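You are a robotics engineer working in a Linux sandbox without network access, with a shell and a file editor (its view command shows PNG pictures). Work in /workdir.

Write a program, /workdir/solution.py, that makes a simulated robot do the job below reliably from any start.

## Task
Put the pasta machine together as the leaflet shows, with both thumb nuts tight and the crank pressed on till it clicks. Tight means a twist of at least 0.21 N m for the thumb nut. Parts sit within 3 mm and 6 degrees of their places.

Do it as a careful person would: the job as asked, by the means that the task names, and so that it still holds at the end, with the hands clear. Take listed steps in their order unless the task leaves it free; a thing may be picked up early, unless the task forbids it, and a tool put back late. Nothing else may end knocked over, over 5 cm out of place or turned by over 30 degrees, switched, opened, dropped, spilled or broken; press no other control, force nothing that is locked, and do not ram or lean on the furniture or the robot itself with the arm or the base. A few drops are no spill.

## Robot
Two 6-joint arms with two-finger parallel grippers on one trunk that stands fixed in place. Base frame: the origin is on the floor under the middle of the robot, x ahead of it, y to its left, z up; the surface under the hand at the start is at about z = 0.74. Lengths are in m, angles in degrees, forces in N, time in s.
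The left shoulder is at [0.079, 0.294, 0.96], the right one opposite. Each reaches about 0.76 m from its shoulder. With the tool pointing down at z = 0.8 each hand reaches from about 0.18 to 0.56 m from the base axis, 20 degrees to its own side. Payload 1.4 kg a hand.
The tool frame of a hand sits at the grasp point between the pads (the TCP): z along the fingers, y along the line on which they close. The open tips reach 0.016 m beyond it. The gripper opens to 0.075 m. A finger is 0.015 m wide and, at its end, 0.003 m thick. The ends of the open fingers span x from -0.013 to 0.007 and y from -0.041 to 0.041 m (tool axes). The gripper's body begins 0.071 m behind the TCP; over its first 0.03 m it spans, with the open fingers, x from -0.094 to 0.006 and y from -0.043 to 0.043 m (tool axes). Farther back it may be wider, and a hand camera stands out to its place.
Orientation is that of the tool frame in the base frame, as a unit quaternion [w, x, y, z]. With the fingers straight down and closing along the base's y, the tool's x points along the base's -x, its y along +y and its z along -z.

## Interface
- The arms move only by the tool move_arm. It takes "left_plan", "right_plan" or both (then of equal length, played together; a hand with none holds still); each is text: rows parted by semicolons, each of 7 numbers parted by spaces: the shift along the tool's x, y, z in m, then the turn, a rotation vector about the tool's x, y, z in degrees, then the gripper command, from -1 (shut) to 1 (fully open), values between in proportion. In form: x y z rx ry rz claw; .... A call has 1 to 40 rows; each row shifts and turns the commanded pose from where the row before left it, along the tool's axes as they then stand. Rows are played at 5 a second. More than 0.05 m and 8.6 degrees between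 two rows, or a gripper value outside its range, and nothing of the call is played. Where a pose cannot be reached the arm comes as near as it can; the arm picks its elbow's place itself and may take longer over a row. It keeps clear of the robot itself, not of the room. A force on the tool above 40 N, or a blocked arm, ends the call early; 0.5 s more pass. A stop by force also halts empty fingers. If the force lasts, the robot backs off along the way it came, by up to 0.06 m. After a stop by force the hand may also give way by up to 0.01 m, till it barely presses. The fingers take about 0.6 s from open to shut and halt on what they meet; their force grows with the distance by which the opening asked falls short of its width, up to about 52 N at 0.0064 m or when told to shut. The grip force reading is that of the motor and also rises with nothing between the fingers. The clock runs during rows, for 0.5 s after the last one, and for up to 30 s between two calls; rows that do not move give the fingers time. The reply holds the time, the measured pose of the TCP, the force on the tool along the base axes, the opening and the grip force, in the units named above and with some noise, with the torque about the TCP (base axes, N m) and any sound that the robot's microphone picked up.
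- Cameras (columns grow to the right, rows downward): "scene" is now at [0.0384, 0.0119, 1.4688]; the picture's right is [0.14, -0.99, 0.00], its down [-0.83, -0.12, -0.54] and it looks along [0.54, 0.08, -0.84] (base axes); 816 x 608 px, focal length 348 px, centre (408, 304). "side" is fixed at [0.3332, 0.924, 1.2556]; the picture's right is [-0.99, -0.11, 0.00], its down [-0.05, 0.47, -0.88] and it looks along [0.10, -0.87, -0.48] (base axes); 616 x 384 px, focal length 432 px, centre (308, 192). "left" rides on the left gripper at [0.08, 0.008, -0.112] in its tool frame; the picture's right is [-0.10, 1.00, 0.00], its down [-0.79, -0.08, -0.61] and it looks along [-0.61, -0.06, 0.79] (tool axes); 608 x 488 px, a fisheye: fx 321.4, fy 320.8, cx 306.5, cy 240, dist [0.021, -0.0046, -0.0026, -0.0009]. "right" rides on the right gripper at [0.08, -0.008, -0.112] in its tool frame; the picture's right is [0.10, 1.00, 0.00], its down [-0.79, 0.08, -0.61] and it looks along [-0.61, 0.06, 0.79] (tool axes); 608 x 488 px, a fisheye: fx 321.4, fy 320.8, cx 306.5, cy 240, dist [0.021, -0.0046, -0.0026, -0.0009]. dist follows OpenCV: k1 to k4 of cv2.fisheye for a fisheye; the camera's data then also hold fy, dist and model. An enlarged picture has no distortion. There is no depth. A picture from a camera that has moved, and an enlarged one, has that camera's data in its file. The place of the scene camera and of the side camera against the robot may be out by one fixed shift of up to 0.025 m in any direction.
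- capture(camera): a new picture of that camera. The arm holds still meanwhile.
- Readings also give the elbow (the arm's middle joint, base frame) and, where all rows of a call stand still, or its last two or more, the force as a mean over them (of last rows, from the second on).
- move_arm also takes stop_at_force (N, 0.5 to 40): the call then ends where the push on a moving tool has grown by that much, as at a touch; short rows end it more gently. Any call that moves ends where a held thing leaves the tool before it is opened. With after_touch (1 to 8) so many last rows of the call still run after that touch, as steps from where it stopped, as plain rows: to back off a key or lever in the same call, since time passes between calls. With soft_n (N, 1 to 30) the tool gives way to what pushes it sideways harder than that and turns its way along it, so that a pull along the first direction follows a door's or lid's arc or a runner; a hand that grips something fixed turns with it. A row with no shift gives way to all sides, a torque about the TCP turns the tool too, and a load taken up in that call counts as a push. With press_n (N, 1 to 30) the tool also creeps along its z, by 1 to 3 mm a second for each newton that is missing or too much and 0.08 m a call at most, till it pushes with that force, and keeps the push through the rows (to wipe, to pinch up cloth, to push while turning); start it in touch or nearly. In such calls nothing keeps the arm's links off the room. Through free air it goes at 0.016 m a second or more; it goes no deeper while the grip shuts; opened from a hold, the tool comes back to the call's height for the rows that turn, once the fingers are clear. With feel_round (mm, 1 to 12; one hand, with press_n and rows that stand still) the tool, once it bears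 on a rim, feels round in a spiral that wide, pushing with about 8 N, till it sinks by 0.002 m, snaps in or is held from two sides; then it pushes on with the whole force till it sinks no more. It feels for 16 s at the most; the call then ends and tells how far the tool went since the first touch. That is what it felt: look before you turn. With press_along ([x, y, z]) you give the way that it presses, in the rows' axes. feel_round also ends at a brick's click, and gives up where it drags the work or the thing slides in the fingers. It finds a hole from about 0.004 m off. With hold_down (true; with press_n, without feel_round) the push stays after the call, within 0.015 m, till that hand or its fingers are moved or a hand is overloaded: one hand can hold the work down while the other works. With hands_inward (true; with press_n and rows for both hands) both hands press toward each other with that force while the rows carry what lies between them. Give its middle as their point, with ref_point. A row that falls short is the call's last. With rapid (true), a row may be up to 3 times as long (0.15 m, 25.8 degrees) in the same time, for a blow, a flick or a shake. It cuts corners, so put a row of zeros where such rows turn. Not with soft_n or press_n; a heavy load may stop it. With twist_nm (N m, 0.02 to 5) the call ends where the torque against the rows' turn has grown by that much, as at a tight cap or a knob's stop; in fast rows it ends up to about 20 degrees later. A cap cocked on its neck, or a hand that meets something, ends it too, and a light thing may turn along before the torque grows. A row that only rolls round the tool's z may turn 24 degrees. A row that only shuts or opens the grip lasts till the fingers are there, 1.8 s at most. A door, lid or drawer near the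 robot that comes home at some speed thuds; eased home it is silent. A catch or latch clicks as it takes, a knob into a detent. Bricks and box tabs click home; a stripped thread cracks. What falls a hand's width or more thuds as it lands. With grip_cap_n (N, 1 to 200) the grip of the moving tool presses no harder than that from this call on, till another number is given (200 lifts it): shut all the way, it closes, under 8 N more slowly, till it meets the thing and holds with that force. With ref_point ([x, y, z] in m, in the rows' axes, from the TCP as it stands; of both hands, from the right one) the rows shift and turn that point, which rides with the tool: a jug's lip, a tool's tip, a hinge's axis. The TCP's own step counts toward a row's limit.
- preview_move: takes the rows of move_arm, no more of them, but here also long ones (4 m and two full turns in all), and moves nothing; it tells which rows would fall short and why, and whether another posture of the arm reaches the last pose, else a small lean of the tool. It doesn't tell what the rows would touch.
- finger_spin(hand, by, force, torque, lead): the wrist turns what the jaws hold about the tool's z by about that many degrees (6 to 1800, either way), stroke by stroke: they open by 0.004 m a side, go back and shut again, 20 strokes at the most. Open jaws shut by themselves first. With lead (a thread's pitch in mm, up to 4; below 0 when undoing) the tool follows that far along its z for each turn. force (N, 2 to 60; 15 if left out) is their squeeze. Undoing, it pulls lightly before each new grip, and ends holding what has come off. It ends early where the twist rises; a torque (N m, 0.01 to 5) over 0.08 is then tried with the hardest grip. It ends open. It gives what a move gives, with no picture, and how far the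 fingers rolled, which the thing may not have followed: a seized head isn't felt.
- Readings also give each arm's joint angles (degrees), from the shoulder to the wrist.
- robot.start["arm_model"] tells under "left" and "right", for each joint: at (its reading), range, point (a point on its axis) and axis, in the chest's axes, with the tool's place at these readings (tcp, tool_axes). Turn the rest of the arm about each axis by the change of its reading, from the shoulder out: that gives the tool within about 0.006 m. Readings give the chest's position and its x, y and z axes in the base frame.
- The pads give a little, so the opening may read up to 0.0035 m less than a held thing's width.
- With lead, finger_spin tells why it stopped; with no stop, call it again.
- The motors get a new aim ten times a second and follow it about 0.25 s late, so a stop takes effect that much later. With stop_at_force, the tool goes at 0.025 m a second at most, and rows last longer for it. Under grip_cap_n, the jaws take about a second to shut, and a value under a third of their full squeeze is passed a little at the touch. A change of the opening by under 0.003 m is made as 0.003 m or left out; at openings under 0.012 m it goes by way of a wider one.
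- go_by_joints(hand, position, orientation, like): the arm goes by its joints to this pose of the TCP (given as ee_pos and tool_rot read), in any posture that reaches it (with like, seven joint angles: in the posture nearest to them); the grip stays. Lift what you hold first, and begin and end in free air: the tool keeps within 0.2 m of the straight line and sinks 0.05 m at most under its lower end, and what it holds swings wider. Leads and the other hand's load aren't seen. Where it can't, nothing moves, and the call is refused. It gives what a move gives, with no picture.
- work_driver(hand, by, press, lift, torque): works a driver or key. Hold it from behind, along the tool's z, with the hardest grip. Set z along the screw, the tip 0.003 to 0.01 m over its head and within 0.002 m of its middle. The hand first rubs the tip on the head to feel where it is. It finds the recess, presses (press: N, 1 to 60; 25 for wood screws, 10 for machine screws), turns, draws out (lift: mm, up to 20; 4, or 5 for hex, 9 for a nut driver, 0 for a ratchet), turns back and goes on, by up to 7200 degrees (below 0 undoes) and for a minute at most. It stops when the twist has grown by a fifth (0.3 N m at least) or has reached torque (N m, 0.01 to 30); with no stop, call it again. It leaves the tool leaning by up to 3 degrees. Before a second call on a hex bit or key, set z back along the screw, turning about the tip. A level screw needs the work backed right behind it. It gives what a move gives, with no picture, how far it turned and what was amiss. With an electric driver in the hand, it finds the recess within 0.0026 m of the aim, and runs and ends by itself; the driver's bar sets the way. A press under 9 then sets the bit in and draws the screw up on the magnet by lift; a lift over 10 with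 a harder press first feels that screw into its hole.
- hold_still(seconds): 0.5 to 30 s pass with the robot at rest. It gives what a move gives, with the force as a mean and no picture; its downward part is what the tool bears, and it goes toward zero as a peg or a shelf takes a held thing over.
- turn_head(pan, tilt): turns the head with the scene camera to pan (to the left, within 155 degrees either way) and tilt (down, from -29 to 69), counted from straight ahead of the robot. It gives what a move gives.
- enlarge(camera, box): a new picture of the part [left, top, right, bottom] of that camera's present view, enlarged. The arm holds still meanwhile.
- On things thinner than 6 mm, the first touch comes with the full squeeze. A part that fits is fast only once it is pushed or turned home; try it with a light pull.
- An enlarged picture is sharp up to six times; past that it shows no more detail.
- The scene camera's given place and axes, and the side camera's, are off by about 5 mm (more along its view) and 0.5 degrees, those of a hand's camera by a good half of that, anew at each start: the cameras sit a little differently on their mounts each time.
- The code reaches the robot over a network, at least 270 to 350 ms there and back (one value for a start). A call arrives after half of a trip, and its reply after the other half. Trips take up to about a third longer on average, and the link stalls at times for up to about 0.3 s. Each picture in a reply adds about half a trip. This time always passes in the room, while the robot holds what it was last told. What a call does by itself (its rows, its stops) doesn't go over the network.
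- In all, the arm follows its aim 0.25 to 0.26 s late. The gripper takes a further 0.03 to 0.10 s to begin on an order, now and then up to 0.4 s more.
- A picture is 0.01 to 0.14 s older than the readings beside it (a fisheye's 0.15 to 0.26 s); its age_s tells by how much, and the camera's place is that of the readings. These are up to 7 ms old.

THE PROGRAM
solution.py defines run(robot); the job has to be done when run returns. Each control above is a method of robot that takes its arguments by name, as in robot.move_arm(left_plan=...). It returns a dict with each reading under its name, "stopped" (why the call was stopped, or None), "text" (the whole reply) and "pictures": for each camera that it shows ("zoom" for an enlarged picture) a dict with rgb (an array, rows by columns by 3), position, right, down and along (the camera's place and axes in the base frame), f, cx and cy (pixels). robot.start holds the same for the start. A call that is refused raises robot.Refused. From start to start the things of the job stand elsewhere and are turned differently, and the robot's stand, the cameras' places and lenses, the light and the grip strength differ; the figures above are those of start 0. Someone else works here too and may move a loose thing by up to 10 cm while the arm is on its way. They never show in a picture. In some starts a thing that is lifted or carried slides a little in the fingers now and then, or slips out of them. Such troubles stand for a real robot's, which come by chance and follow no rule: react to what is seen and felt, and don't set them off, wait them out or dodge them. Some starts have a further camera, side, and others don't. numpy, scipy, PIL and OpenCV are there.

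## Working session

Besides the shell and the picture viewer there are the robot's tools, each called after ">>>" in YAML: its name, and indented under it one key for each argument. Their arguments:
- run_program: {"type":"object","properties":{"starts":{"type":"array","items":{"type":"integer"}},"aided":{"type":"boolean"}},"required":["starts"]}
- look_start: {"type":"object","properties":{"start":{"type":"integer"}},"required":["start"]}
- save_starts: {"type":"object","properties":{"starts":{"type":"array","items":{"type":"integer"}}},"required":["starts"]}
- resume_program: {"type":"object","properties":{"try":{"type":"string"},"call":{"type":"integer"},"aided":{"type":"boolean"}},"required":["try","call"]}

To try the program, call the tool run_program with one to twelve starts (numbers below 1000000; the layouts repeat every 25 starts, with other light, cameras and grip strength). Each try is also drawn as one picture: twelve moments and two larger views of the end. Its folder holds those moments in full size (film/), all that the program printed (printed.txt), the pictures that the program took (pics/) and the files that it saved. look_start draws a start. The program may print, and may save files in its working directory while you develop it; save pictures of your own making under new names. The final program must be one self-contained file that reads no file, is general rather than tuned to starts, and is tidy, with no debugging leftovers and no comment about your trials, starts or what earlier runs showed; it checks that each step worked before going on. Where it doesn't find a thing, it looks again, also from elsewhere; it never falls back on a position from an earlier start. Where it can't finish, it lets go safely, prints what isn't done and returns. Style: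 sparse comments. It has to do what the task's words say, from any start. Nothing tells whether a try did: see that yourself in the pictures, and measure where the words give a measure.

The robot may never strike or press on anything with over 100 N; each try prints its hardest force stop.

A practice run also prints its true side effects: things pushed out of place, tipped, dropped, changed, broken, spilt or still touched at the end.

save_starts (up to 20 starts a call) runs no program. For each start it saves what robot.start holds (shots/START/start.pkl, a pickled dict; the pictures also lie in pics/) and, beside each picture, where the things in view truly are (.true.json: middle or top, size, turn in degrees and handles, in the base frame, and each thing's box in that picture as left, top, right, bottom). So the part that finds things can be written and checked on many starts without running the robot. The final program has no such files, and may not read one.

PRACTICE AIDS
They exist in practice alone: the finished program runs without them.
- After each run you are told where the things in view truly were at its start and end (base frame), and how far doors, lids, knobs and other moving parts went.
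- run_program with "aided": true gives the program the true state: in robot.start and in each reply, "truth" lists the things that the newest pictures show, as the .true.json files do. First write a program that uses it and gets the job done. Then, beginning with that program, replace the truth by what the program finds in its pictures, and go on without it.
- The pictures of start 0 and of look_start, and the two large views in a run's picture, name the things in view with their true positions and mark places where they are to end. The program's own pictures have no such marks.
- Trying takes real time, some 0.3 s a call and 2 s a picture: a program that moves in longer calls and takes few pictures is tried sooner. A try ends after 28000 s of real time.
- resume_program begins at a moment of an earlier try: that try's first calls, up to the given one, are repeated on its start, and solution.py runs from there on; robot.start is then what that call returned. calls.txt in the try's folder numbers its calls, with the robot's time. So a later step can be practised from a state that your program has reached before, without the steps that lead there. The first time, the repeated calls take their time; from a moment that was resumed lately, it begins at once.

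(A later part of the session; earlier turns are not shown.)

```bash
cd /workdir; cat src/80_fit.py
```

```text
# ---------------------------------------------------------------- putting a part into its seat

def landmarks(arm, machine, F, place, others):
    """Points round a place in the machine, and the nearest of its edges that the hand's camera sees."""
    lens = arm.lens.placed(arm.camera_at(arm.q))
    points = outline(lens, machine, F, [(hand_shape(arm.opening), arm.pose), *others], step=8).points
    nearest = np.argsort(np.linalg.norm(points - place, axis=1))[:70]
    return apply(F, np.vstack([place + 0.025 * CUBE, points[nearest]]))


class Approach:
    """A held part on its way into a seat, with the frame as this hand's camera places it."""

    def __init__(self, job, arm, seat, option):
        self.job, self.arm, self.seat, self.frame = job, arm, seat, job.scene.frame
        self.tool, self.like, self.load = seat.options.tools[option], seat.options.parts[option], arm.load

    @property
    def place(self):
        return self.seat.kind.nearest(self.like, self.tool @ self.load.pose)

    def aim(self, distance, aside=np.zeros(3), yaw=0):
        """The tool pose that holds the part at a distance from its seat."""
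        turned = turn(self.seat.way, yaw, self.like[:3, 3])
        return self.frame @ shift(self.seat.way * distance + aside) @ turned @ self.place @ inv(self.load.pose)

    def offset(self):
        """How far the part is from its seat along the way in, and how far to the side."""
        away = (inv(self.frame) @ self.arm.pose @ self.load.pose)[:3, 3] - self.like[:3, 3]
        return away @ self.seat.way, away - (away @ self.seat.way) * self.seat.way

    def shortfall(self):
        """How far from its seat the part stays because the fingers, as they hold it, come to rest on the machine."""
        scene, levels = self.job.scene, np.arange(0, self.seat.entry + 0.014, MM)
        tools = scene.frame @ inv(self.frame) @ np.array([self.aim(level) for level in levels])
        points = scene.points(apply(scene.frame, self.like[:3, 3]), self.load.part)
        return (levels + MM)[clearance(tools, self.load.width, self.load.width, points) < 0].max(initial=0)

    def look(self, first=False):
        """Measures anew where the machine stands and how the part sits in the hand."""
        arm, part = self.arm, self.arm.load.part
        machine, others = self.job.scene.machine(self.frame)
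        around = landmarks(arm, machine, self.frame, self.seat.back(self.seat.entry)[:3, 3], [part.body, *others])
        view, hand = arm.look(np.vstack([around, padded(part.kind.shape, arm.pose @ arm.load.pose, 5 * MM)]))
        self.job.study_load(arm, view, [(machine, self.frame), *others])
        self.load, doubt = arm.load, 1 + lean_of(arm.pose) / 20
        spread = np.r_[8, 8, doubt, [0.3 * doubt] * 2, 1.5] if first else doubt * np.array([0.5, 0.5, 0.3, 0.1, 0.1, 0.3])
        reach = 0.015 if first else 3 * MM
        found = refine(view, machine, self.frame, spread, [hand, part.body, *others], reach, 1.2 * MM, 0.3 * first)
        seat = self.seat.pose[:3, 3]  #dev
        show("aim", view, [(machine, found.pose), part.body], [hand, *others], found.support, (apply(found.pose, seat) - apply(self.frame, seat)) / MM, np.degrees(logm(found.pose @ inv(self.frame))))  #dev
        if found.support > 0.25:
            self.frame = found.pose
        elif first:
            raise Trouble("the frame is not where it was")

    def line_up(self):
        job, arm, entry = self.job, self.arm, self.seat.entry
        note("shortfall", self.shortfall() / MM)  #dev
        if self.shortfall() > 0.6 * entry:
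            raise Trouble(f"the {self.seat.label} sits badly in the hand")
        back = self.frame[:3, :3] @ self.seat.side_step + 0.025 * Z
        job.travel(arm, job.backed(arm, self.aim(entry + 0.014), back, arm.opening), 3 * MM)
        self.look(True)
        job.scene.set_frame(self.frame)
        arm.go(self.aim(entry + 0.014), 1.5 * MM)
        arm.go(self.aim(entry + 6 * MM), MM, 0.004, 2)
        note("hover", self.offset()[0] / MM, self.offset()[1] / MM, arm.sag)  #dev
        self.look()
        mark(job, "hover", approach=self)  #dev

    def advance(self, *legs, step=0.004, push=0):
        poses, path = [self.arm.pose, *(self.aim(*leg) for leg in legs)], []
        for start, end in zip(poses, poses[1:]):
            path += list(self.arm.straight(end, step, start))
        force = (-push * self.frame[:3, :3] @ self.seat.way, self.load.pose[:3, 3])
        stopped = self.arm.follow(path, [[force]] * len(path))
        self.job.check_load(self.arm)
        if stopped:
            raise Trouble(f"the {self.arm.name} arm was stopped: {stopped}")
        return self.offset()

    def shove(self, level, aside):
        """Bears on the part a little harder, and rocks it."""
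        round_about = [aside + 3 * MM * unit(spiral(i, self.seat.way)) for i in range(1, 5)]
        return self.advance(*((level - 3 * MM, side) for side in (*round_about, aside)), step=0.008, push=3)

    def feed(self, level):
        """Pushes the part in gently; where it is caught, shoves it, or lifts it and tries a little to the side."""
        stroke, misses, lag, home = 8 * MM, 0, np.zeros(3), 1.2 * self.seat.stop + 2.2 * MM + 0.8 * self.shortfall()
        for _ in range(19):
            aside, yaw = 0.62 * MM * spiral(misses, self.seat.way), 0.3 * np.sqrt(misses) * np.sin(1.7 * misses)
            goal, lifts = max(level - stroke, -5 * MM), [(level + 5 * MM, aside + lag, yaw)] * (stroke < 0.01)
            level, landed = self.advance(*lifts, (goal, aside + lag, yaw))
            note("peck", misses, goal / MM, "->", level / MM, aside / MM, landed / MM, np.degrees(logm(inv(self.frame) @ self.arm.pose @ self.arm.load.pose @ inv(self.place))))  #dev
            caught = level > goal + 3.5 * MM
            if level < home + 2 * MM or (caught and misses % 2):
                before, (level, beside) = level, self.shove(level, landed)
                note("shove", level / MM, beside / MM)  #dev
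                if level < before - 4 * MM:
                    caught, lag = False, beside - aside
            if level < home or (caught and misses % 4 == 3):
                near = level < home  #dev
                self.look()
                level = self.offset()[0]
                note("home?" if near else "level", level / MM, self.offset()[1] / MM)  #dev
                if level < home + 0.6 * MM:
                    return
            stroke, misses = 7 * MM if caught else 0.018, misses + caught
            lag = lag + 0.4 * caught * np.clip(aside - landed, -1.5 * MM, 1.5 * MM)
        raise Trouble(f"the {self.seat.label} does not go in")

    def thread(self):
        """Sets a nut on its stud and turns it a little, until a light pull no longer lifts it."""
        above = self.seat.entry + 4 * MM
        start, end = max(((12, -12), (24, 0), (0, -24), (4, -4)), key=lambda yaws: min(3, *self.arm.solve(
            np.array([self.aim(above, yaw=yaw) for yaw in yaws]))[1]))
        for misses in range(12):
            aside = 0.8 * MM * spiral(misses)
            down = self.advance((above, aside, start), (MM, aside, start), (MM, aside, end), step=0.003)[0]
            up = self.advance((down + 9 * MM, aside, end))[0]
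            note("thread", misses, down / MM, up / MM, self.offset()[1] / MM)  #dev
            if up < down + 3.5 * MM and down < self.seat.entry - 2 * MM:
                return
            if misses % 3 == 2:
                self.look()
        raise Trouble(f"the {self.seat.label} does not take")

    def lower(self):
        """Leads the crank's handle down in a light grip; left to swing, the crank would creep off its shaft."""
        arm, scene, inward = self.arm, self.job.scene, -self.frame[:3, 0]
        tool, points = shift(2 * MM * inward) @ arm.pose, scene.points(arm.pose[:3, 3], self.load.part)
        ways = [lowered(arm, tool, tool @ self.load.pose, tilt, np.linspace(0, 1, 17)[1:], points) for tilt in TILTS]
        tools = max((tools[:np.cumprod(free).sum()] for tools, free in ways), key=len)
        note("lower", [np.cumprod(free).sum() for _, free in ways])  #dev
        if len(tools):
            arm.grip(0, 7)
            stopped = arm.follow(arm.joints(tools), [[(3 * inward, np.zeros(3))]] * len(tools))
            note("lowered", stopped, untwist(inv(tools[-1]) @ arm.pose)[:3] / MM, np.degrees(untwist(inv(tools[-1]) @ arm.pose)[3:]), arm.opening / MM, arm.value("finger_force"))  #dev
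            show("lowered", arm.look()[0], [])  #dev

    def insert(self, begun):
        """Feeds the part in, if need be a second time; a part that slips out here may still be in its seat."""
        for last in (False, True):
            if last or not begun:
                self.line_up()
            try:
                if self.seat.kind.name == "nut":
                    return self.thread()
                self.feed(min(self.offset()[0], self.seat.entry + MM))
                return self.lower() if self.seat.kind.name == "crank" else None
            except Trouble:
                if not self.arm.load:
                    self.job.scene.parts.append(self.load.part)
                    return
                self.advance((self.seat.entry + 0.014, self.offset()[1]))
                if last:
                    raise


class Fitter(Handler):
    def mount(self, arm, seat, option):
        """Puts the held part into its seat, lets go and looks; if it is not home, takes it once more."""
        approach, part, clicks = Approach(self, arm, seat, option), arm.load.part, self.link.clicks
        for again in (False, True):
            approach.insert(again)
            load, arm.load, crank, short = approach.load, None, seat.kind.name == "crank", approach.shortfall()
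            arm.follow([arm.q])
            part.seat, seat.part = seat.pose if crank else approach.place, part
            seat.fast = not seat.stop or (crank and self.link.clicks > clicks)
            self.scene.set_frame(approach.frame)
            self.let_go(arm, 0.04 if crank else load.width + FREE_GAP + MM)
            G, M = self.confirm(arm, seat)
            if again or seat.stop or seat.holds(M, part.seat):
                return
            note("AGAIN", seat.label)  #dev
            tool = G @ shift(short * seat.way) @ M @ inv(load.pose)
            try:
                self.grasp(arm, part, tool, load.width + 2 * MM)
            except Trouble:
                self.confirm(arm, seat)
                return
            part.seat, seat.part, seat.fast = None, None, False
            arm.load = load._replace(pose=self.squared(inv(arm.pose) @ G @ M, load.pose))
            approach.load, approach.frame = arm.load, G

    def confirm(self, arm, seat):
        """Inspects a fitted part, if need be from farther off; a seat that is plainly empty counts as empty again."""
        expected = 0.6 * seat.stop * (not seat.fast)
        absent, present = (0.22, 0.33) if seat.kind.round or seat.stop else (0.36, 0.45)
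        for back in (0, 0.04):
            if back:
                self.withdraw(arm, -back * arm.pose[:3, 2])
            G, M, support = self.inspect(arm, seat, expected)
            if support > present:
                return G, M
        if support < absent:
            self.scene.lose(seat.part)
            seat.part, seat.fast = None, False
            raise Trouble(f"the {seat.label} is not in its seat")
        return G, seat.part.seat

    def inspect(self, arm, seat, expected=0.0):
        """The frame's pose and a fitted part's pose in it by the hand's camera, and their support (NaN if hidden)."""
        part, shape, F = seat.part, seat.kind.shape, self.scene.frame
        machine, others = self.scene.machine(F, part)
        crank = seat.kind.name == "crank"
        places, play = shift(seat.way * expected) @ part.seat @ spin(0, np.arange(0, 360, 30 if crank else 360)), 1 + crank
        around = landmarks(arm, machine, F, seat.pose[:3, 3], [(shape, F @ places[0]), *others])
        view, hand = arm.look(np.vstack([around, *(padded(shape, F @ place, 5 * MM) for place in places)]))
        spread = (3, 3, play ** 2 / 2, 0.2, 0.2, 1)
        G = refine(view, machine, F, spread, [hand, (shape, F @ places[0]), *others], 5 * MM * play, 1.2 * MM).pose
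        others, fits = [hand, (machine, G), *self.scene.machine(G, part)[1]], []
        for place in places:
            fits.append(refine(view, shape, G @ place, play * np.r_[1.5, 1.5, 2.5, 3, 3, 3], others, 6 * MM * play, MM, 0.4))
            if fits[-1].support > 0.35:
                break
        found = max(fits, key=lambda found: found.support)
        M = seat.kind.nearest(inv(G) @ found.pose, part.seat)
        show("seated", view, [(shape, found.pose), (machine, G)], [hand, *others[2:]], seat.label, found.support, (M - part.seat)[:3, 3] / MM, np.degrees(logm(M @ inv(part.seat))), in_view(view, shape, G @ places[0], [], others))  #dev
        return G, M, found.support if in_view(view, shape, G @ places[0], [], others) > 0.2 else np.nan

    def stroke_for(self, seat):
        """The arm, and the tool poses in the frame, for the longest stroke that turns a nut clockwise."""
        scene, best = self.scene, (0, None, None)
        points = scene.points(apply(scene.frame, seat.pose[:3, 3]), seat.part)
        for G, width, _ in grips_at((0, 0, 11.5), Y, 27, np.arange(-45, 46, 7.5), {10: 0}):
            G = shift(max(3.5 * MM - extremes(G[None], width)[0, :8, 2].min(), 0) * Z) @ G
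            tools = seat.pose @ spin(2, np.arange(0, -360, -7.5)) @ G
            free = clearance(scene.frame @ tools, width, width + 0.016, points) > 2 * MM
            for arm in self.arms:
                ok = np.tile(free & (arm.solve(scene.frame @ tools)[1] > 4), 2)
                for good, run in itertools.groupby(range(len(ok)), ok.__getitem__):
                    run = np.array(list(run)) % len(tools)
                    worth = good * min(len(run), 27) * (1 - lean_of(G) / 90) / (1 + norm(arm.pose[:3, 3] - seat.part.middle))
                    if worth > best[0] and len(run) > 2:
                        best = (worth, arm, tools[run[max(len(run) - 27, 0) // 2:][:27]])
        if best[1] is None:
            raise Trouble(f"no hand can turn the {seat.label}")
        return best[1:]

    def tighten(self, seat):
        """Runs a nut down stroke by stroke, until the wrist's give shows about 0.45 N m or the fingers slip."""
        arm, tools = self.stroke_for(seat)
        wide, middle = 0.043, len(tools) // 2
        note("stroke", arm.name, len(tools) * 7.5, lean_of(tools[0]))  #dev
        arm.set_opening(wide)
        self.travel(arm, self.backed(arm, self.scene.frame @ tools[middle], 0.04 * Z, wide), 3 * MM)
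        G, M, support = self.inspect(arm, seat, 3 * MM)
        centre = np.clip((M - seat.pose)[:3, 3], -MM, MM) * (X + Y) * (support > 0.35)
        path = arm.joints(G @ shift(centre) @ tools)
        arm.go(arm.tool_at(path[middle]), step=0.012)
        at, turned, strained, torque, peak = middle, 0, 0, 0.0, 0.0
        while turned < 2900 and strained < 150 and peak < 0.45:
            arm.run(path[at::-1], 1.5 * MM, 2)
            arm.grip(0)
            if not 0.022 < arm.opening < 0.030:
                self.let_go(arm, wide)
                raise Trouble(f"the {seat.label} was not gripped")
            at = 0
            while at < len(path) - 1 and strained < 150 and peak < 0.45:
                steps = path[at + 1:at + (3 if torque > 0.15 else 6)]
                arm.follow(steps)
                at, turned, torque = at + len(steps), turned + 7.5 * len(steps), arm.twist() / -tools[0, 2, 2]
                note("turn", turned, torque, arm.opening / MM, arm.value("ft_torque")[2], (arm.pose - arm.tool_at(path[at]))[:3, 3] / MM)  #dev
                if turned > 900 or torque > 0.3:
                    peak, strained = max(peak, torque), strained + 7.5 * len(steps) * bool(strained or torque > 0.22)
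            arm.grip(wide)
        self.let_go(arm, wide)
        _, M, support = self.inspect(arm, seat)
        note("tightened", turned, strained, peak)  #dev
        if peak < 0.3 or (support > 0.35 and (M - seat.pose)[2, 3] > 3.8 * MM):
            raise Trouble(f"the {seat.label} is not tight")
        seat.fast = True

    def poke(self, pokes, arm, others=()):
        """The cost of the arm's best way to push, and its tool pose in the frame."""
        scene, F = self.scene, self.scene.frame
        tools, costs = F @ pokes.tools, pokes.costs(arm, F[None], scene.fixtures)[0]
        around = gather([*scene.fixtures, *(part.body for part in scene.loose()), *others], F[:3, 3], 0, 0.6, scene.cloth)
        few = np.argsort(costs + scene.shunned(tools))[:min(np.isfinite(costs).sum(), 60)]
        for rank, i in enumerate(few):
            bodies = arm.bodies(arm.solve(tools[i])[0])[1:]
            room = min(shape.distance(apply(inv(M), around)).min() for shape, M in bodies)
            if room > (0.04 if others else 0.012):
                return costs[i] + rank / 20, pokes.tools[i]
        return np.inf, None

    def brace(self, arm, other):
        """Holds the machine down with the shut fingers, if they can get at it beside the other arm."""
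        tool = self.poke(BRACES, arm, other.bodies())[1]
        if tool is None:
            return False
        T = self.scene.frame @ tool
        arm.set_opening(0)
        self.move(arm, self.backed(arm, T, 0.03 * Z, 0), 2 * MM, other.bodies())
        arm.touch(T, -Z, 6 * MM)
        q = arm.q
        for share in (0.5, 1):
            stopped = arm.bear(q, share * BRACES.force)
            note("brace", arm.name, share, stopped, (arm.pose - T)[:3, 3] / MM, arm.value("ft_force"))  #dev
        return True

    def poise(self, pokes, seat):
        """Sets the finger tips of the best placed hand on a fitted part; gives the arm, its pose, and the way back."""
        scene, ways = self.scene, [self.poke(pokes, arm) for arm in self.arms]
        side = int(np.argmin([cost for cost, _ in ways]))
        arm, tool, back = self.arms[side], ways[side][1], -unit(pokes.force)
        if tool is None:
            raise Trouble(f"no hand can push the {seat.label} home")
        scene.failures.append(scene.frame @ tool)
        before = shift((seat.stop + 0.012) * back) @ tool
        arm.set_opening(pokes.opening or FULL_GAP)
        self.travel(arm, self.backed(arm, scene.frame @ before, scene.frame[:3, :3] @ back * 0.028, pokes.opening), 3 * MM)
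        G = self.confirm(arm, seat)[0] if seat.stop else self.inspect(arm, seat)[0]
        arm.grip(pokes.opening)
        arm.go(G @ before, 1.5 * MM, 0.012)
        arm.touch(G @ tool, -G[:3, :3] @ back, 2 * MM)
        return arm, G @ tool, G[:3, :3] @ back

    def nudge(self, seat):
        """Pushes a gear back against its plate, in case it has crept along its shaft."""
        pokes = NUDGES[seat.label]
        arm, T, out = self.poise(pokes, seat)
        before = arm.pose  #dev
        arm.bear(arm.q, -norm(pokes.force) * out)
        note("nudged", seat.label, arm.name, lean_of(T), *(((P - T)[:3, 3] @ self.scene.frame[:3, :3]) / MM for P in (before, arm.pose)))  #dev
        self.ease(arm, out)

    def press(self, seat):
        """Pushes the crank on with the finger tips, ever harder, until it clicks."""
        clicks, braced = self.link.clicks, False
        arm, T, out = self.poise(PRESSES, seat)
        other = self.arms[arm is self.arms[0]]
        try:
            braced = self.brace(other, arm)
            for force in range(6, 44, 3):
                away = (arm.pose - T)[:3, 3]
                if self.link.clicks > clicks or norm(np.cross(away, out)) > 9 * MM or away @ out < -0.018:
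                    break
                stopped = arm.bear(arm.joints(shift(away @ out * out) @ T), -force * out)
                note("press", force, stopped, (arm.pose - T)[:3, 3] @ self.scene.frame[:3, :3] / MM, self.link.clicks, arm.value("ft_force") @ self.scene.frame[:3, :3], (arm.command - arm.read))  #dev
                if stopped:
                    break
        finally:
            seat.fast = self.link.clicks > clicks
            self.ease(arm, out)
            if braced:
                self.ease(other, Z)
        arm.grip(FULL_GAP)  #dev
        self.inspect(arm, seat)  #dev
        if not seat.fast:
            raise Trouble("the crank has not clicked")
```

```bash
cd /workdir; cat src/75_hands.py
```

```text
# ---------------------------------------------------------------- taking, laying down, and sliding the frame

Load = namedtuple("Load", "part pose width grip origin")


def padded(shape, M, margin):
    return apply(M, shape.corners + margin * np.sign(shape.corners - shape.middle))


def in_view(view, shape, M, near, others):
    """How much of a shape's outline, as the bodies near it leave it, is not hidden by the others too."""
    return len(outline(view, shape, M, near + others).points) / max(len(outline(view, shape, M, near).points), 1)


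def spiral(number, normal=Z):
    """Points of an even spiral in the plane through y across a normal."""
    return np.sqrt(number) * (np.cross(normal, Y) * np.cos(2.4 * number) + Y * np.sin(2.4 * number))


class Handler(Mover):
    def neighbours(self, part, radius=0.16):
        return [(shape, M) for shape, M in self.scene.bodies(part)
                if shape.bound.distance(apply(inv(M), [part.middle]))[0] < radius]

    def spot(self, arm, part):
        """Looks at a loose part from the hand, corrects its pose, and tells whether it was there."""
        kind, shape, scene = part.kind, part.kind.shape, self.scene
        view, hand = arm.look(padded(shape, part.pose, 0.012))
        others = [hand, *self.neighbours(part)]
        self.balance(arm, view, [part.body, *others])
        lowest = apply(part.pose, shape.skin())[:, 2].min() - kind.lift
        floor, rise = ((lambda xy: lowest), 6) if scene.on_machine(*part.body) else (scene.floor, 2)
        found = refine(view, shape, part.pose, (12, 12, rise, 6, 6, 8), others, 0.018, enough=0.55)
        merit, M = merit_of(view, shape, found, others), found.pose
        pixel = view.pixels(apply(M, shape.middle))[0]
        for enough, tilt, slanted, margin in ((0.7, 8, False, 0.07), (0.5, 15, True, 0.12)):
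            if merit < enough:
                rival, N = identify(view, kind, pixel, floor, others, tilt, slanted, 1.5 * rise)
                merit, M = (rival, N) if rival > merit + margin else (merit, M)
        show("spot", view, [(shape, M)], others, kind.name, merit, found.support, (apply(M, shape.middle) - part.middle) / MM, gap(kind.nearest(M, part.pose), part.pose)[1])  #dev
        there = merit > kind.least and not (merit < 0.45 and mistaken(view, kind, merit, M, floor, others))
        part.checked = there and merit > kind.least + 0.12
        if there:
            ray = apply(M, shape.middle) - view.pose[:3, 3]
            part.pose, part.merit = shift(ray * scene.gap_under(kind, M) / -4 / ray[2]) @ kind.nearest(M, part.pose), merit
        if not part.checked:
            scene.phantoms.append((kind, part.middle))
        return there

    def examine(self, part):
        """Takes a close look at a loose part from where it is best seen."""
        points = apply(part.pose, part.kind.shape.corners) * (1, 1, 0) + (0, 0, part.middle[2])
        arm, _ = self.vantage(points + 3 * MM * unit(points - part.middle), np.ones(len(points)))
        if arm and not self.spot(arm, part):
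            raise Trouble(f"the {part.kind.name} is not where it was seen")
        part.checked = True

    def scan(self, arm, kind, points):
        """The parts of a kind that a hand's camera shows round some points; unclear ones get a look from elsewhere."""
        scene = self.scene
        view, hand = arm.look(points)
        self.balance(arm, view, [hand, *scene.bodies()])
        hints = scene.strays(view, kind, [hand]) if norm(points.mean(0) - scene.frame[:3, 3]) < 0.2 else []
        found = search(view, kind, 1, circle(points.mean(0), 0.15), scene.floor, [hand, *scene.bodies()], 8, hints)
        found = [Part(kind, M, merit) for merit, M in found[:2] if merit > 0.7 * kind.least]
        show("hunt", view, [part.body for part in found], [hand], kind.name, points.mean(0), [part.merit for part in found])  #dev
        for part in [part for part in found if self.spot(arm, part)]:
            first = part.merit
            with suppress(Trouble):
                if first < kind.least + 0.3:
                    self.examine(part)
                part.merit += (first - part.merit) / 3
                yield part

    def hunt(self, kind):
        """Looks for a part with the hands' cameras, first where the head's view is blocked."""
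        scene, doubtful = self.scene, []
        cells = grid_over(scene.region, 0.025)
        cells = np.c_[cells, scene.floor(cells) + 0.01][within(scene.region, cells)]
        cells[FRAME.distance(apply(inv(scene.frame), cells)) < 0, 2] += 0.012
        needs = (1.06 - in_sight(scene.bodies(), scene.eye[:3, 3], cells)) * np.exp(-18 * scene.remoteness(kind, cells))
        needs *= in_sight(scene.bodies(), np.r_[scene.region.mean(0), 9], cells)
        near = np.linalg.norm(cells[:, None] - cells, axis=2) < 0.13
        for _ in range(20):
            patch, arm, seen = np.flatnonzero(near[np.argmax(near @ needs)] * needs), None, False
            with suppress(Trouble):
                arm, seen = self.vantage(cells[patch], needs[patch])
            needs[patch] *= np.where(seen, 0.01, 0.3)
            for part in self.scan(arm, kind, cells[patch]) if arm else ():
                if part.merit > kind.least + 0.14:
                    return scene.parts.append(part)
                doubtful.append(part)
        if not doubtful:
            raise Lost(f"no {kind.name} was found")
        scene.parts.append(max(doubtful, key=lambda part: part.merit * scene.trust(kind, part.pose)))

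    def rake(self, arm, part, T, stroke):
        """Drags a part along the table with the shut finger tips on its top."""
        self.scene.failures.append(T)
        arm.set_opening(0)
        self.travel(arm, self.backed(arm, T, 0.04 * Z, 0), 3 * MM)
        arm.go(shift(0.01 * Z) @ T, 1.5 * MM)
        arm.touch(T, -Z, 3 * MM)
        start = arm.pose
        arm.bear(arm.q, -RAKING * Z)
        path = arm.straight(shift(stroke) @ start, 5 * MM, start)
        stopped = arm.follow(path, [[(RAKING * (0.4 * unit(stroke) - Z), TIP)]] * len(path))
        note("raked", stopped, (start - T)[:3, 3] / MM, stroke / MM, (arm.pose - start)[:3, 3] / MM, arm.value("ft_force"))  #dev
        part.pose = shift((arm.pose - start)[:3, 3] * (1, 1, 0)) @ part.pose
        self.ease(arm, Z)
        self.examine(part)

    def ease(self, arm, away):
        arm.follow(np.linspace(arm.command - arm.sag, arm.q, 5)[1:])
        self.withdraw(arm, 0.035 * away)

    def take(self, arm, part, grip, T):
        """Looks at a part, takes it by the grip of this number near the tool pose T, and lifts it."""
        width = GRIPS[part.kind.name].widths[grip]
        arm.claw = 1.0
        self.travel(arm, self.backed(arm, T, -STAND_OFF * T[:3, 2], width + TAKE_GAP), 4 * MM)
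        if not self.spot(arm, part):
            raise Trouble(f"the {part.kind.name} is not where it was seen")
        options = takings(self.scene, [arm], part)
        apart = np.linalg.norm((options.tools - T)[:, :3, :3], axis=(1, 2))
        costs = np.where((options.index == grip) & (apart < 0.6), options.rated[0] + 4 * apart, np.inf)
        if not np.isfinite(costs.min(initial=np.inf)) or gap(options.tools[costs.argmin()], T)[0] > 0.02:
            raise Trouble(f"the {part.kind.name} lies otherwise than planned for")
        T, like = options.tools[costs.argmin()], options.parts[costs.argmin()]
        openings = np.minimum(width + TAKE_GAP + np.arange(0, 15, 2) * MM, FULL_GAP)
        tools, skin = np.array([T] * len(openings)), apply(part.pose, part.kind.shape.skin(2 * MM))
        rooms = [clearance(tools, openings, openings, points) for points in (skin, self.scene.points(part.middle, part))]
        arm.set_opening(openings[np.argmax(np.minimum(np.min(rooms, 0), 6 * MM))])
        arm.go(T @ shift(-0.022 * Z), 1.5 * MM)
        self.grasp(arm, part, T, width)
        part.pose, tool = like, arm.pose
        held = self.squared(inv(tool) @ like, inv(GRIPS[part.kind.name].tools[grip]))
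        arm.load = Load(part, held, arm.opening, grip, like)
        self.withdraw(arm, LIFT * Z, 4 * MM)
        note("lifted", arm.opening / MM, arm.sag, arm.value("ft_force"))  #dev
        self.study_load(arm, first=True)
        M, skin = tool @ arm.load.pose, part.kind.shape.skin()
        arm.load = arm.load._replace(origin=shift(Z * (apply(like, skin)[:, 2].min() - apply(M, skin)[:, 2].min())) @ M)

    def grasp(self, arm, part, T, width):
        arm.go(T, 1.2 * MM, 0.008)
        note("at grip", untwist(inv(T) @ arm.pose)[:3] / MM, arm.sag)  #dev
        arm.grip(0)
        note("gripped", arm.opening / MM, width / MM, untwist(inv(T) @ arm.pose)[:3] / MM)  #dev
        if not -5 * MM < arm.opening - width < 2.5 * MM:
            part.checked = False
            self.let_go(arm, width + TAKE_GAP)
            raise Trouble(f"the {part.kind.name} was not gripped")

    @staticmethod
    def squared(held, planned):
        """A part's pose in the hand, once the fingers have turned and centred it."""
        M = swing(held[:3, :3] @ planned[1, :3], Y) @ held
        return shift(-apply(M, inv(planned)[:3, 3])[1] * Y) @ M

    def check_load(self, arm):
        part = arm.load.part
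        if arm.opening < arm.load.width - 3.5 * MM:
            arm.load = None
            self.scene.lose(part)
            raise Trouble(f"the {part.kind.name} has slipped out of the hand")
        part.pose = arm.pose @ arm.load.pose

    def study_load(self, arm, view=None, bodies=(), first=False):
        """Measures how the part sits in the hand; its distance counts for less where it is partly hidden."""
        self.check_load(arm)
        part, held = arm.load[:2]
        shape, hand = part.kind.shape, [(hand_shape(arm.opening), UPRIGHT)]
        view = view or arm.look(padded(shape, arm.pose @ held, 5 * MM))[0]
        view, others = view.placed(inv(arm.pose) @ view.pose), [(other, inv(arm.pose) @ M) for other, M in bodies]
        found = fit(view, shape, held, np.repeat([0.4, 0.7], 3), hand + others, 0.4 * MM)
        if first or found.support < 0.6:
            moved = refine(view, shape, held, (3, 1, 3, 2, 6, 2), hand + others, 6 * MM, MM, enough=0.55)
            found = moved if first or moved.support * moved.length > 1.3 * found.support * found.length + 3 else found
        M, middle, share = part.kind.nearest(found.pose, held), apply(held, shape.middle), in_view(view, shape, held, hand, others)
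        change, ray = apply(M, shape.middle) - middle, unit(middle - view.pose[:3, 3])
        trust = 1 if first else share ** 2 if norm(np.cross(change, ray)) > 1.5 * MM else share ** 4 / 2
        show("held", view, [(shape, found.pose)], hand + others, part.kind.name, found.support, change / MM, np.degrees(logm(M @ inv(held))), share, trust)  #dev
        if found.support > 0.25:
            arm.load = arm.load._replace(pose=shift((min(trust, 1) - 1) * (change @ ray) * ray) @ M)
        self.check_load(arm)

    def let_go(self, arm, opening, back=0.045):
        """Opens the hand and draws it back."""
        if arm.load:
            arm.load.part.pose = arm.pose @ arm.load.pose
        arm.load = None
        arm.grip(opening)
        self.withdraw(arm, -back * arm.pose[:3, 2])

    def lay(self, arm, M):
        """Lays the held part down at the pose M, or a little beside it if it comes to rest too high there."""
        part, lowest = arm.load.part, 7 * MM
        self.travel(arm, self.backed(arm, M @ inv(arm.load.pose), LIFT * Z, arm.opening))
        self.study_load(arm)
        for misses in range(9):
            N = shift(1.6 * MM * spiral(misses % 6)) @ M
            T = N @ inv(arm.load.pose)
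            arm.go(shift(8 * MM * Z) @ T, 1.5 * MM, 0.012)
            arm.touch(T, -Z, 4 * MM)
            self.check_load(arm)
            height = (arm.pose - T)[2, 3]
            note("laid", misses, (arm.pose - T)[:3, 3] / MM)  #dev
            if height < (3 if part.kind.round else 5 + misses) * MM or (misses > 3 and height < lowest + MM):
                self.let_go(arm, arm.load.width + TAKE_GAP, STAND_OFF)
                part.pose = N
                return
            lowest = min(lowest, height)
        self.withdraw(arm, LIFT * Z)
        raise Trouble(f"the {part.kind.name} does not come to rest")

    def choose_spot(self, arm):
        """Chooses a bare spot to put the held part back on."""
        part, _, _, grip, origin = arm.load
        holds = np.full((len(self.arms), len(GRIPS[part.kind.name].costs)), np.inf)
        holds[self.arms.index(arm), grip] = 0
        leg = leg_aside(self.scene, self.arms, part, holds, holds, [origin[:3, 3]])
        if np.isfinite(leg.cost):
            arm.load = arm.load._replace(origin=leg.depot.parts[leg.depot.best(leg.hold)])

    def put_back(self, arm):
        """Lays the held part down where it was taken from, unless that was on the machine or has failed."""
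        self.check_load(arm)
        if self.scene.on_machine(arm.load.part.kind.shape, arm.load.origin):
            self.choose_spot(arm)
        try:
            self.lay(arm, arm.load.origin)
        except Trouble:
            if arm.load:
                self.choose_spot(arm)
            raise

    def set_down(self, arm):
        """Lowers the held part until it rests on something, and lets go."""
        T = arm.pose
        while T[2, 3] > TABLE_Z and (arm.pose - T)[2, 3] < 5 * MM and arm.solve(shift(-0.01 * Z) @ T)[1] > 1:
            T = shift(-0.01 * Z) @ T
            arm.follow(arm.joints([T]))
        self.let_go(arm, arm.load.width + TAKE_GAP)

    def check_frame(self, arm, reach=0.02):
        """Corrects the frame's pose by a picture from the hand."""
        view, hand = arm.look(padded(FRAME, self.scene.frame, 0))
        found = self.sight(arm, view, hand, reach)
        show("frame", view, [(FRAME, found.pose)], [hand], found.support, gap(found.pose, self.scene.frame))  #dev
        if found.support < 0.3:
            raise Trouble("the frame is not where it was")
        self.scene.set_frame(found.pose)

    def pull(self, arm, hold, poses):
        """Grips a side plate and slides the frame through some poses."""
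        scene = self.scene
        arm.claw = 1.0
        T = scene.frame @ hold
        self.travel(arm, self.backed(arm, T, 0.085 * Z, 0.034))
        self.check_frame(arm)
        T = scene.frame @ hold
        arm.set_opening(0.034)
        arm.go(shift(0.04 * Z) @ T, 3 * MM)
        arm.go(T, 2 * MM)
        arm.grip(0)
        try:
            if not 7 * MM < arm.opening < 15 * MM:
                raise Trouble("the frame was not gripped")
            self.drag(arm, poses, np.array([-np.sign(hold[0, 3]) * FRAME.hi[0], 0, 0]))
        finally:
            arm.follow([arm.q] * 2)
            arm.grip(0.034)
            self.withdraw(arm, 0.07 * Z)
        self.locate_frame()

    def drag(self, arm, poses, heel):
        """Takes most of the weight off the gripped side, so that the frame slides on its far edge, the heel."""
        scene, held = self.scene, inv(arm.pose) @ self.scene.frame
        poses = [blend(poses[max(i - 1, 0)], poses[i + 1], 0.5) for i in range(1, len(poses) - 1)] + [poses[-1]]
        lift, pull, done, still = 11.0, 5.0, 0, 0
        for _ in range(2 * len(poses) + 6):
            chunk, before = np.array(poses[done:done + 3]), scene.frame
            moves = np.diff([apply(M, heel) for M in (before, *chunk)], axis=0)
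            forces = [[(lift * Z, np.zeros(3)), (pull * move / max(norm(move), 0.01), apply(held, heel))] for move in moves]
            stopped = arm.follow(arm.joints(chunk @ inv(held)), forces)
            yaw = turn(Z, heading(arm.pose[:3, 1]) - heading(inv(held)[:3, 1]))
            scene.set_frame(shift(arm.pose[:3, 3]) @ yaw @ shift(-inv(held)[:3, 3]))
            rise = arm.pose[2, 3] - TABLE_Z - inv(held)[2, 3]
            lag = (apply(chunk[-1], heel) - apply(scene.frame, heel)) @ unit(moves[-1])
            distance, degrees = gap(scene.frame, chunk[-1])
            note("pulled", done, len(poses), distance / MM, degrees, rise / MM, lag / MM, lift, pull, arm.opening / MM, arm.value("ft_force"), stopped)  #dev
            still = still + 1 if norm(apply(before, heel) - apply(scene.frame, heel)) < MM else 0
            if stopped or distance > 0.07 or still > 4:
                break
            lift = np.clip(lift + np.clip((3 * MM - rise) * 300, -2, 1), 5, 14)
            pull = np.clip(pull + 100 * lag, 2, 9)
            if done + 3 >= len(poses) and distance < 0.012 and degrees < 5:
                return
            done = min(done + (3 if distance < 0.025 and degrees < 15 else 2 if distance < 0.04 else 0), len(poses) - 1)
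        if gap(scene.frame, poses[-1])[0] > 0.02:
            raise Trouble("the frame sticks")
```

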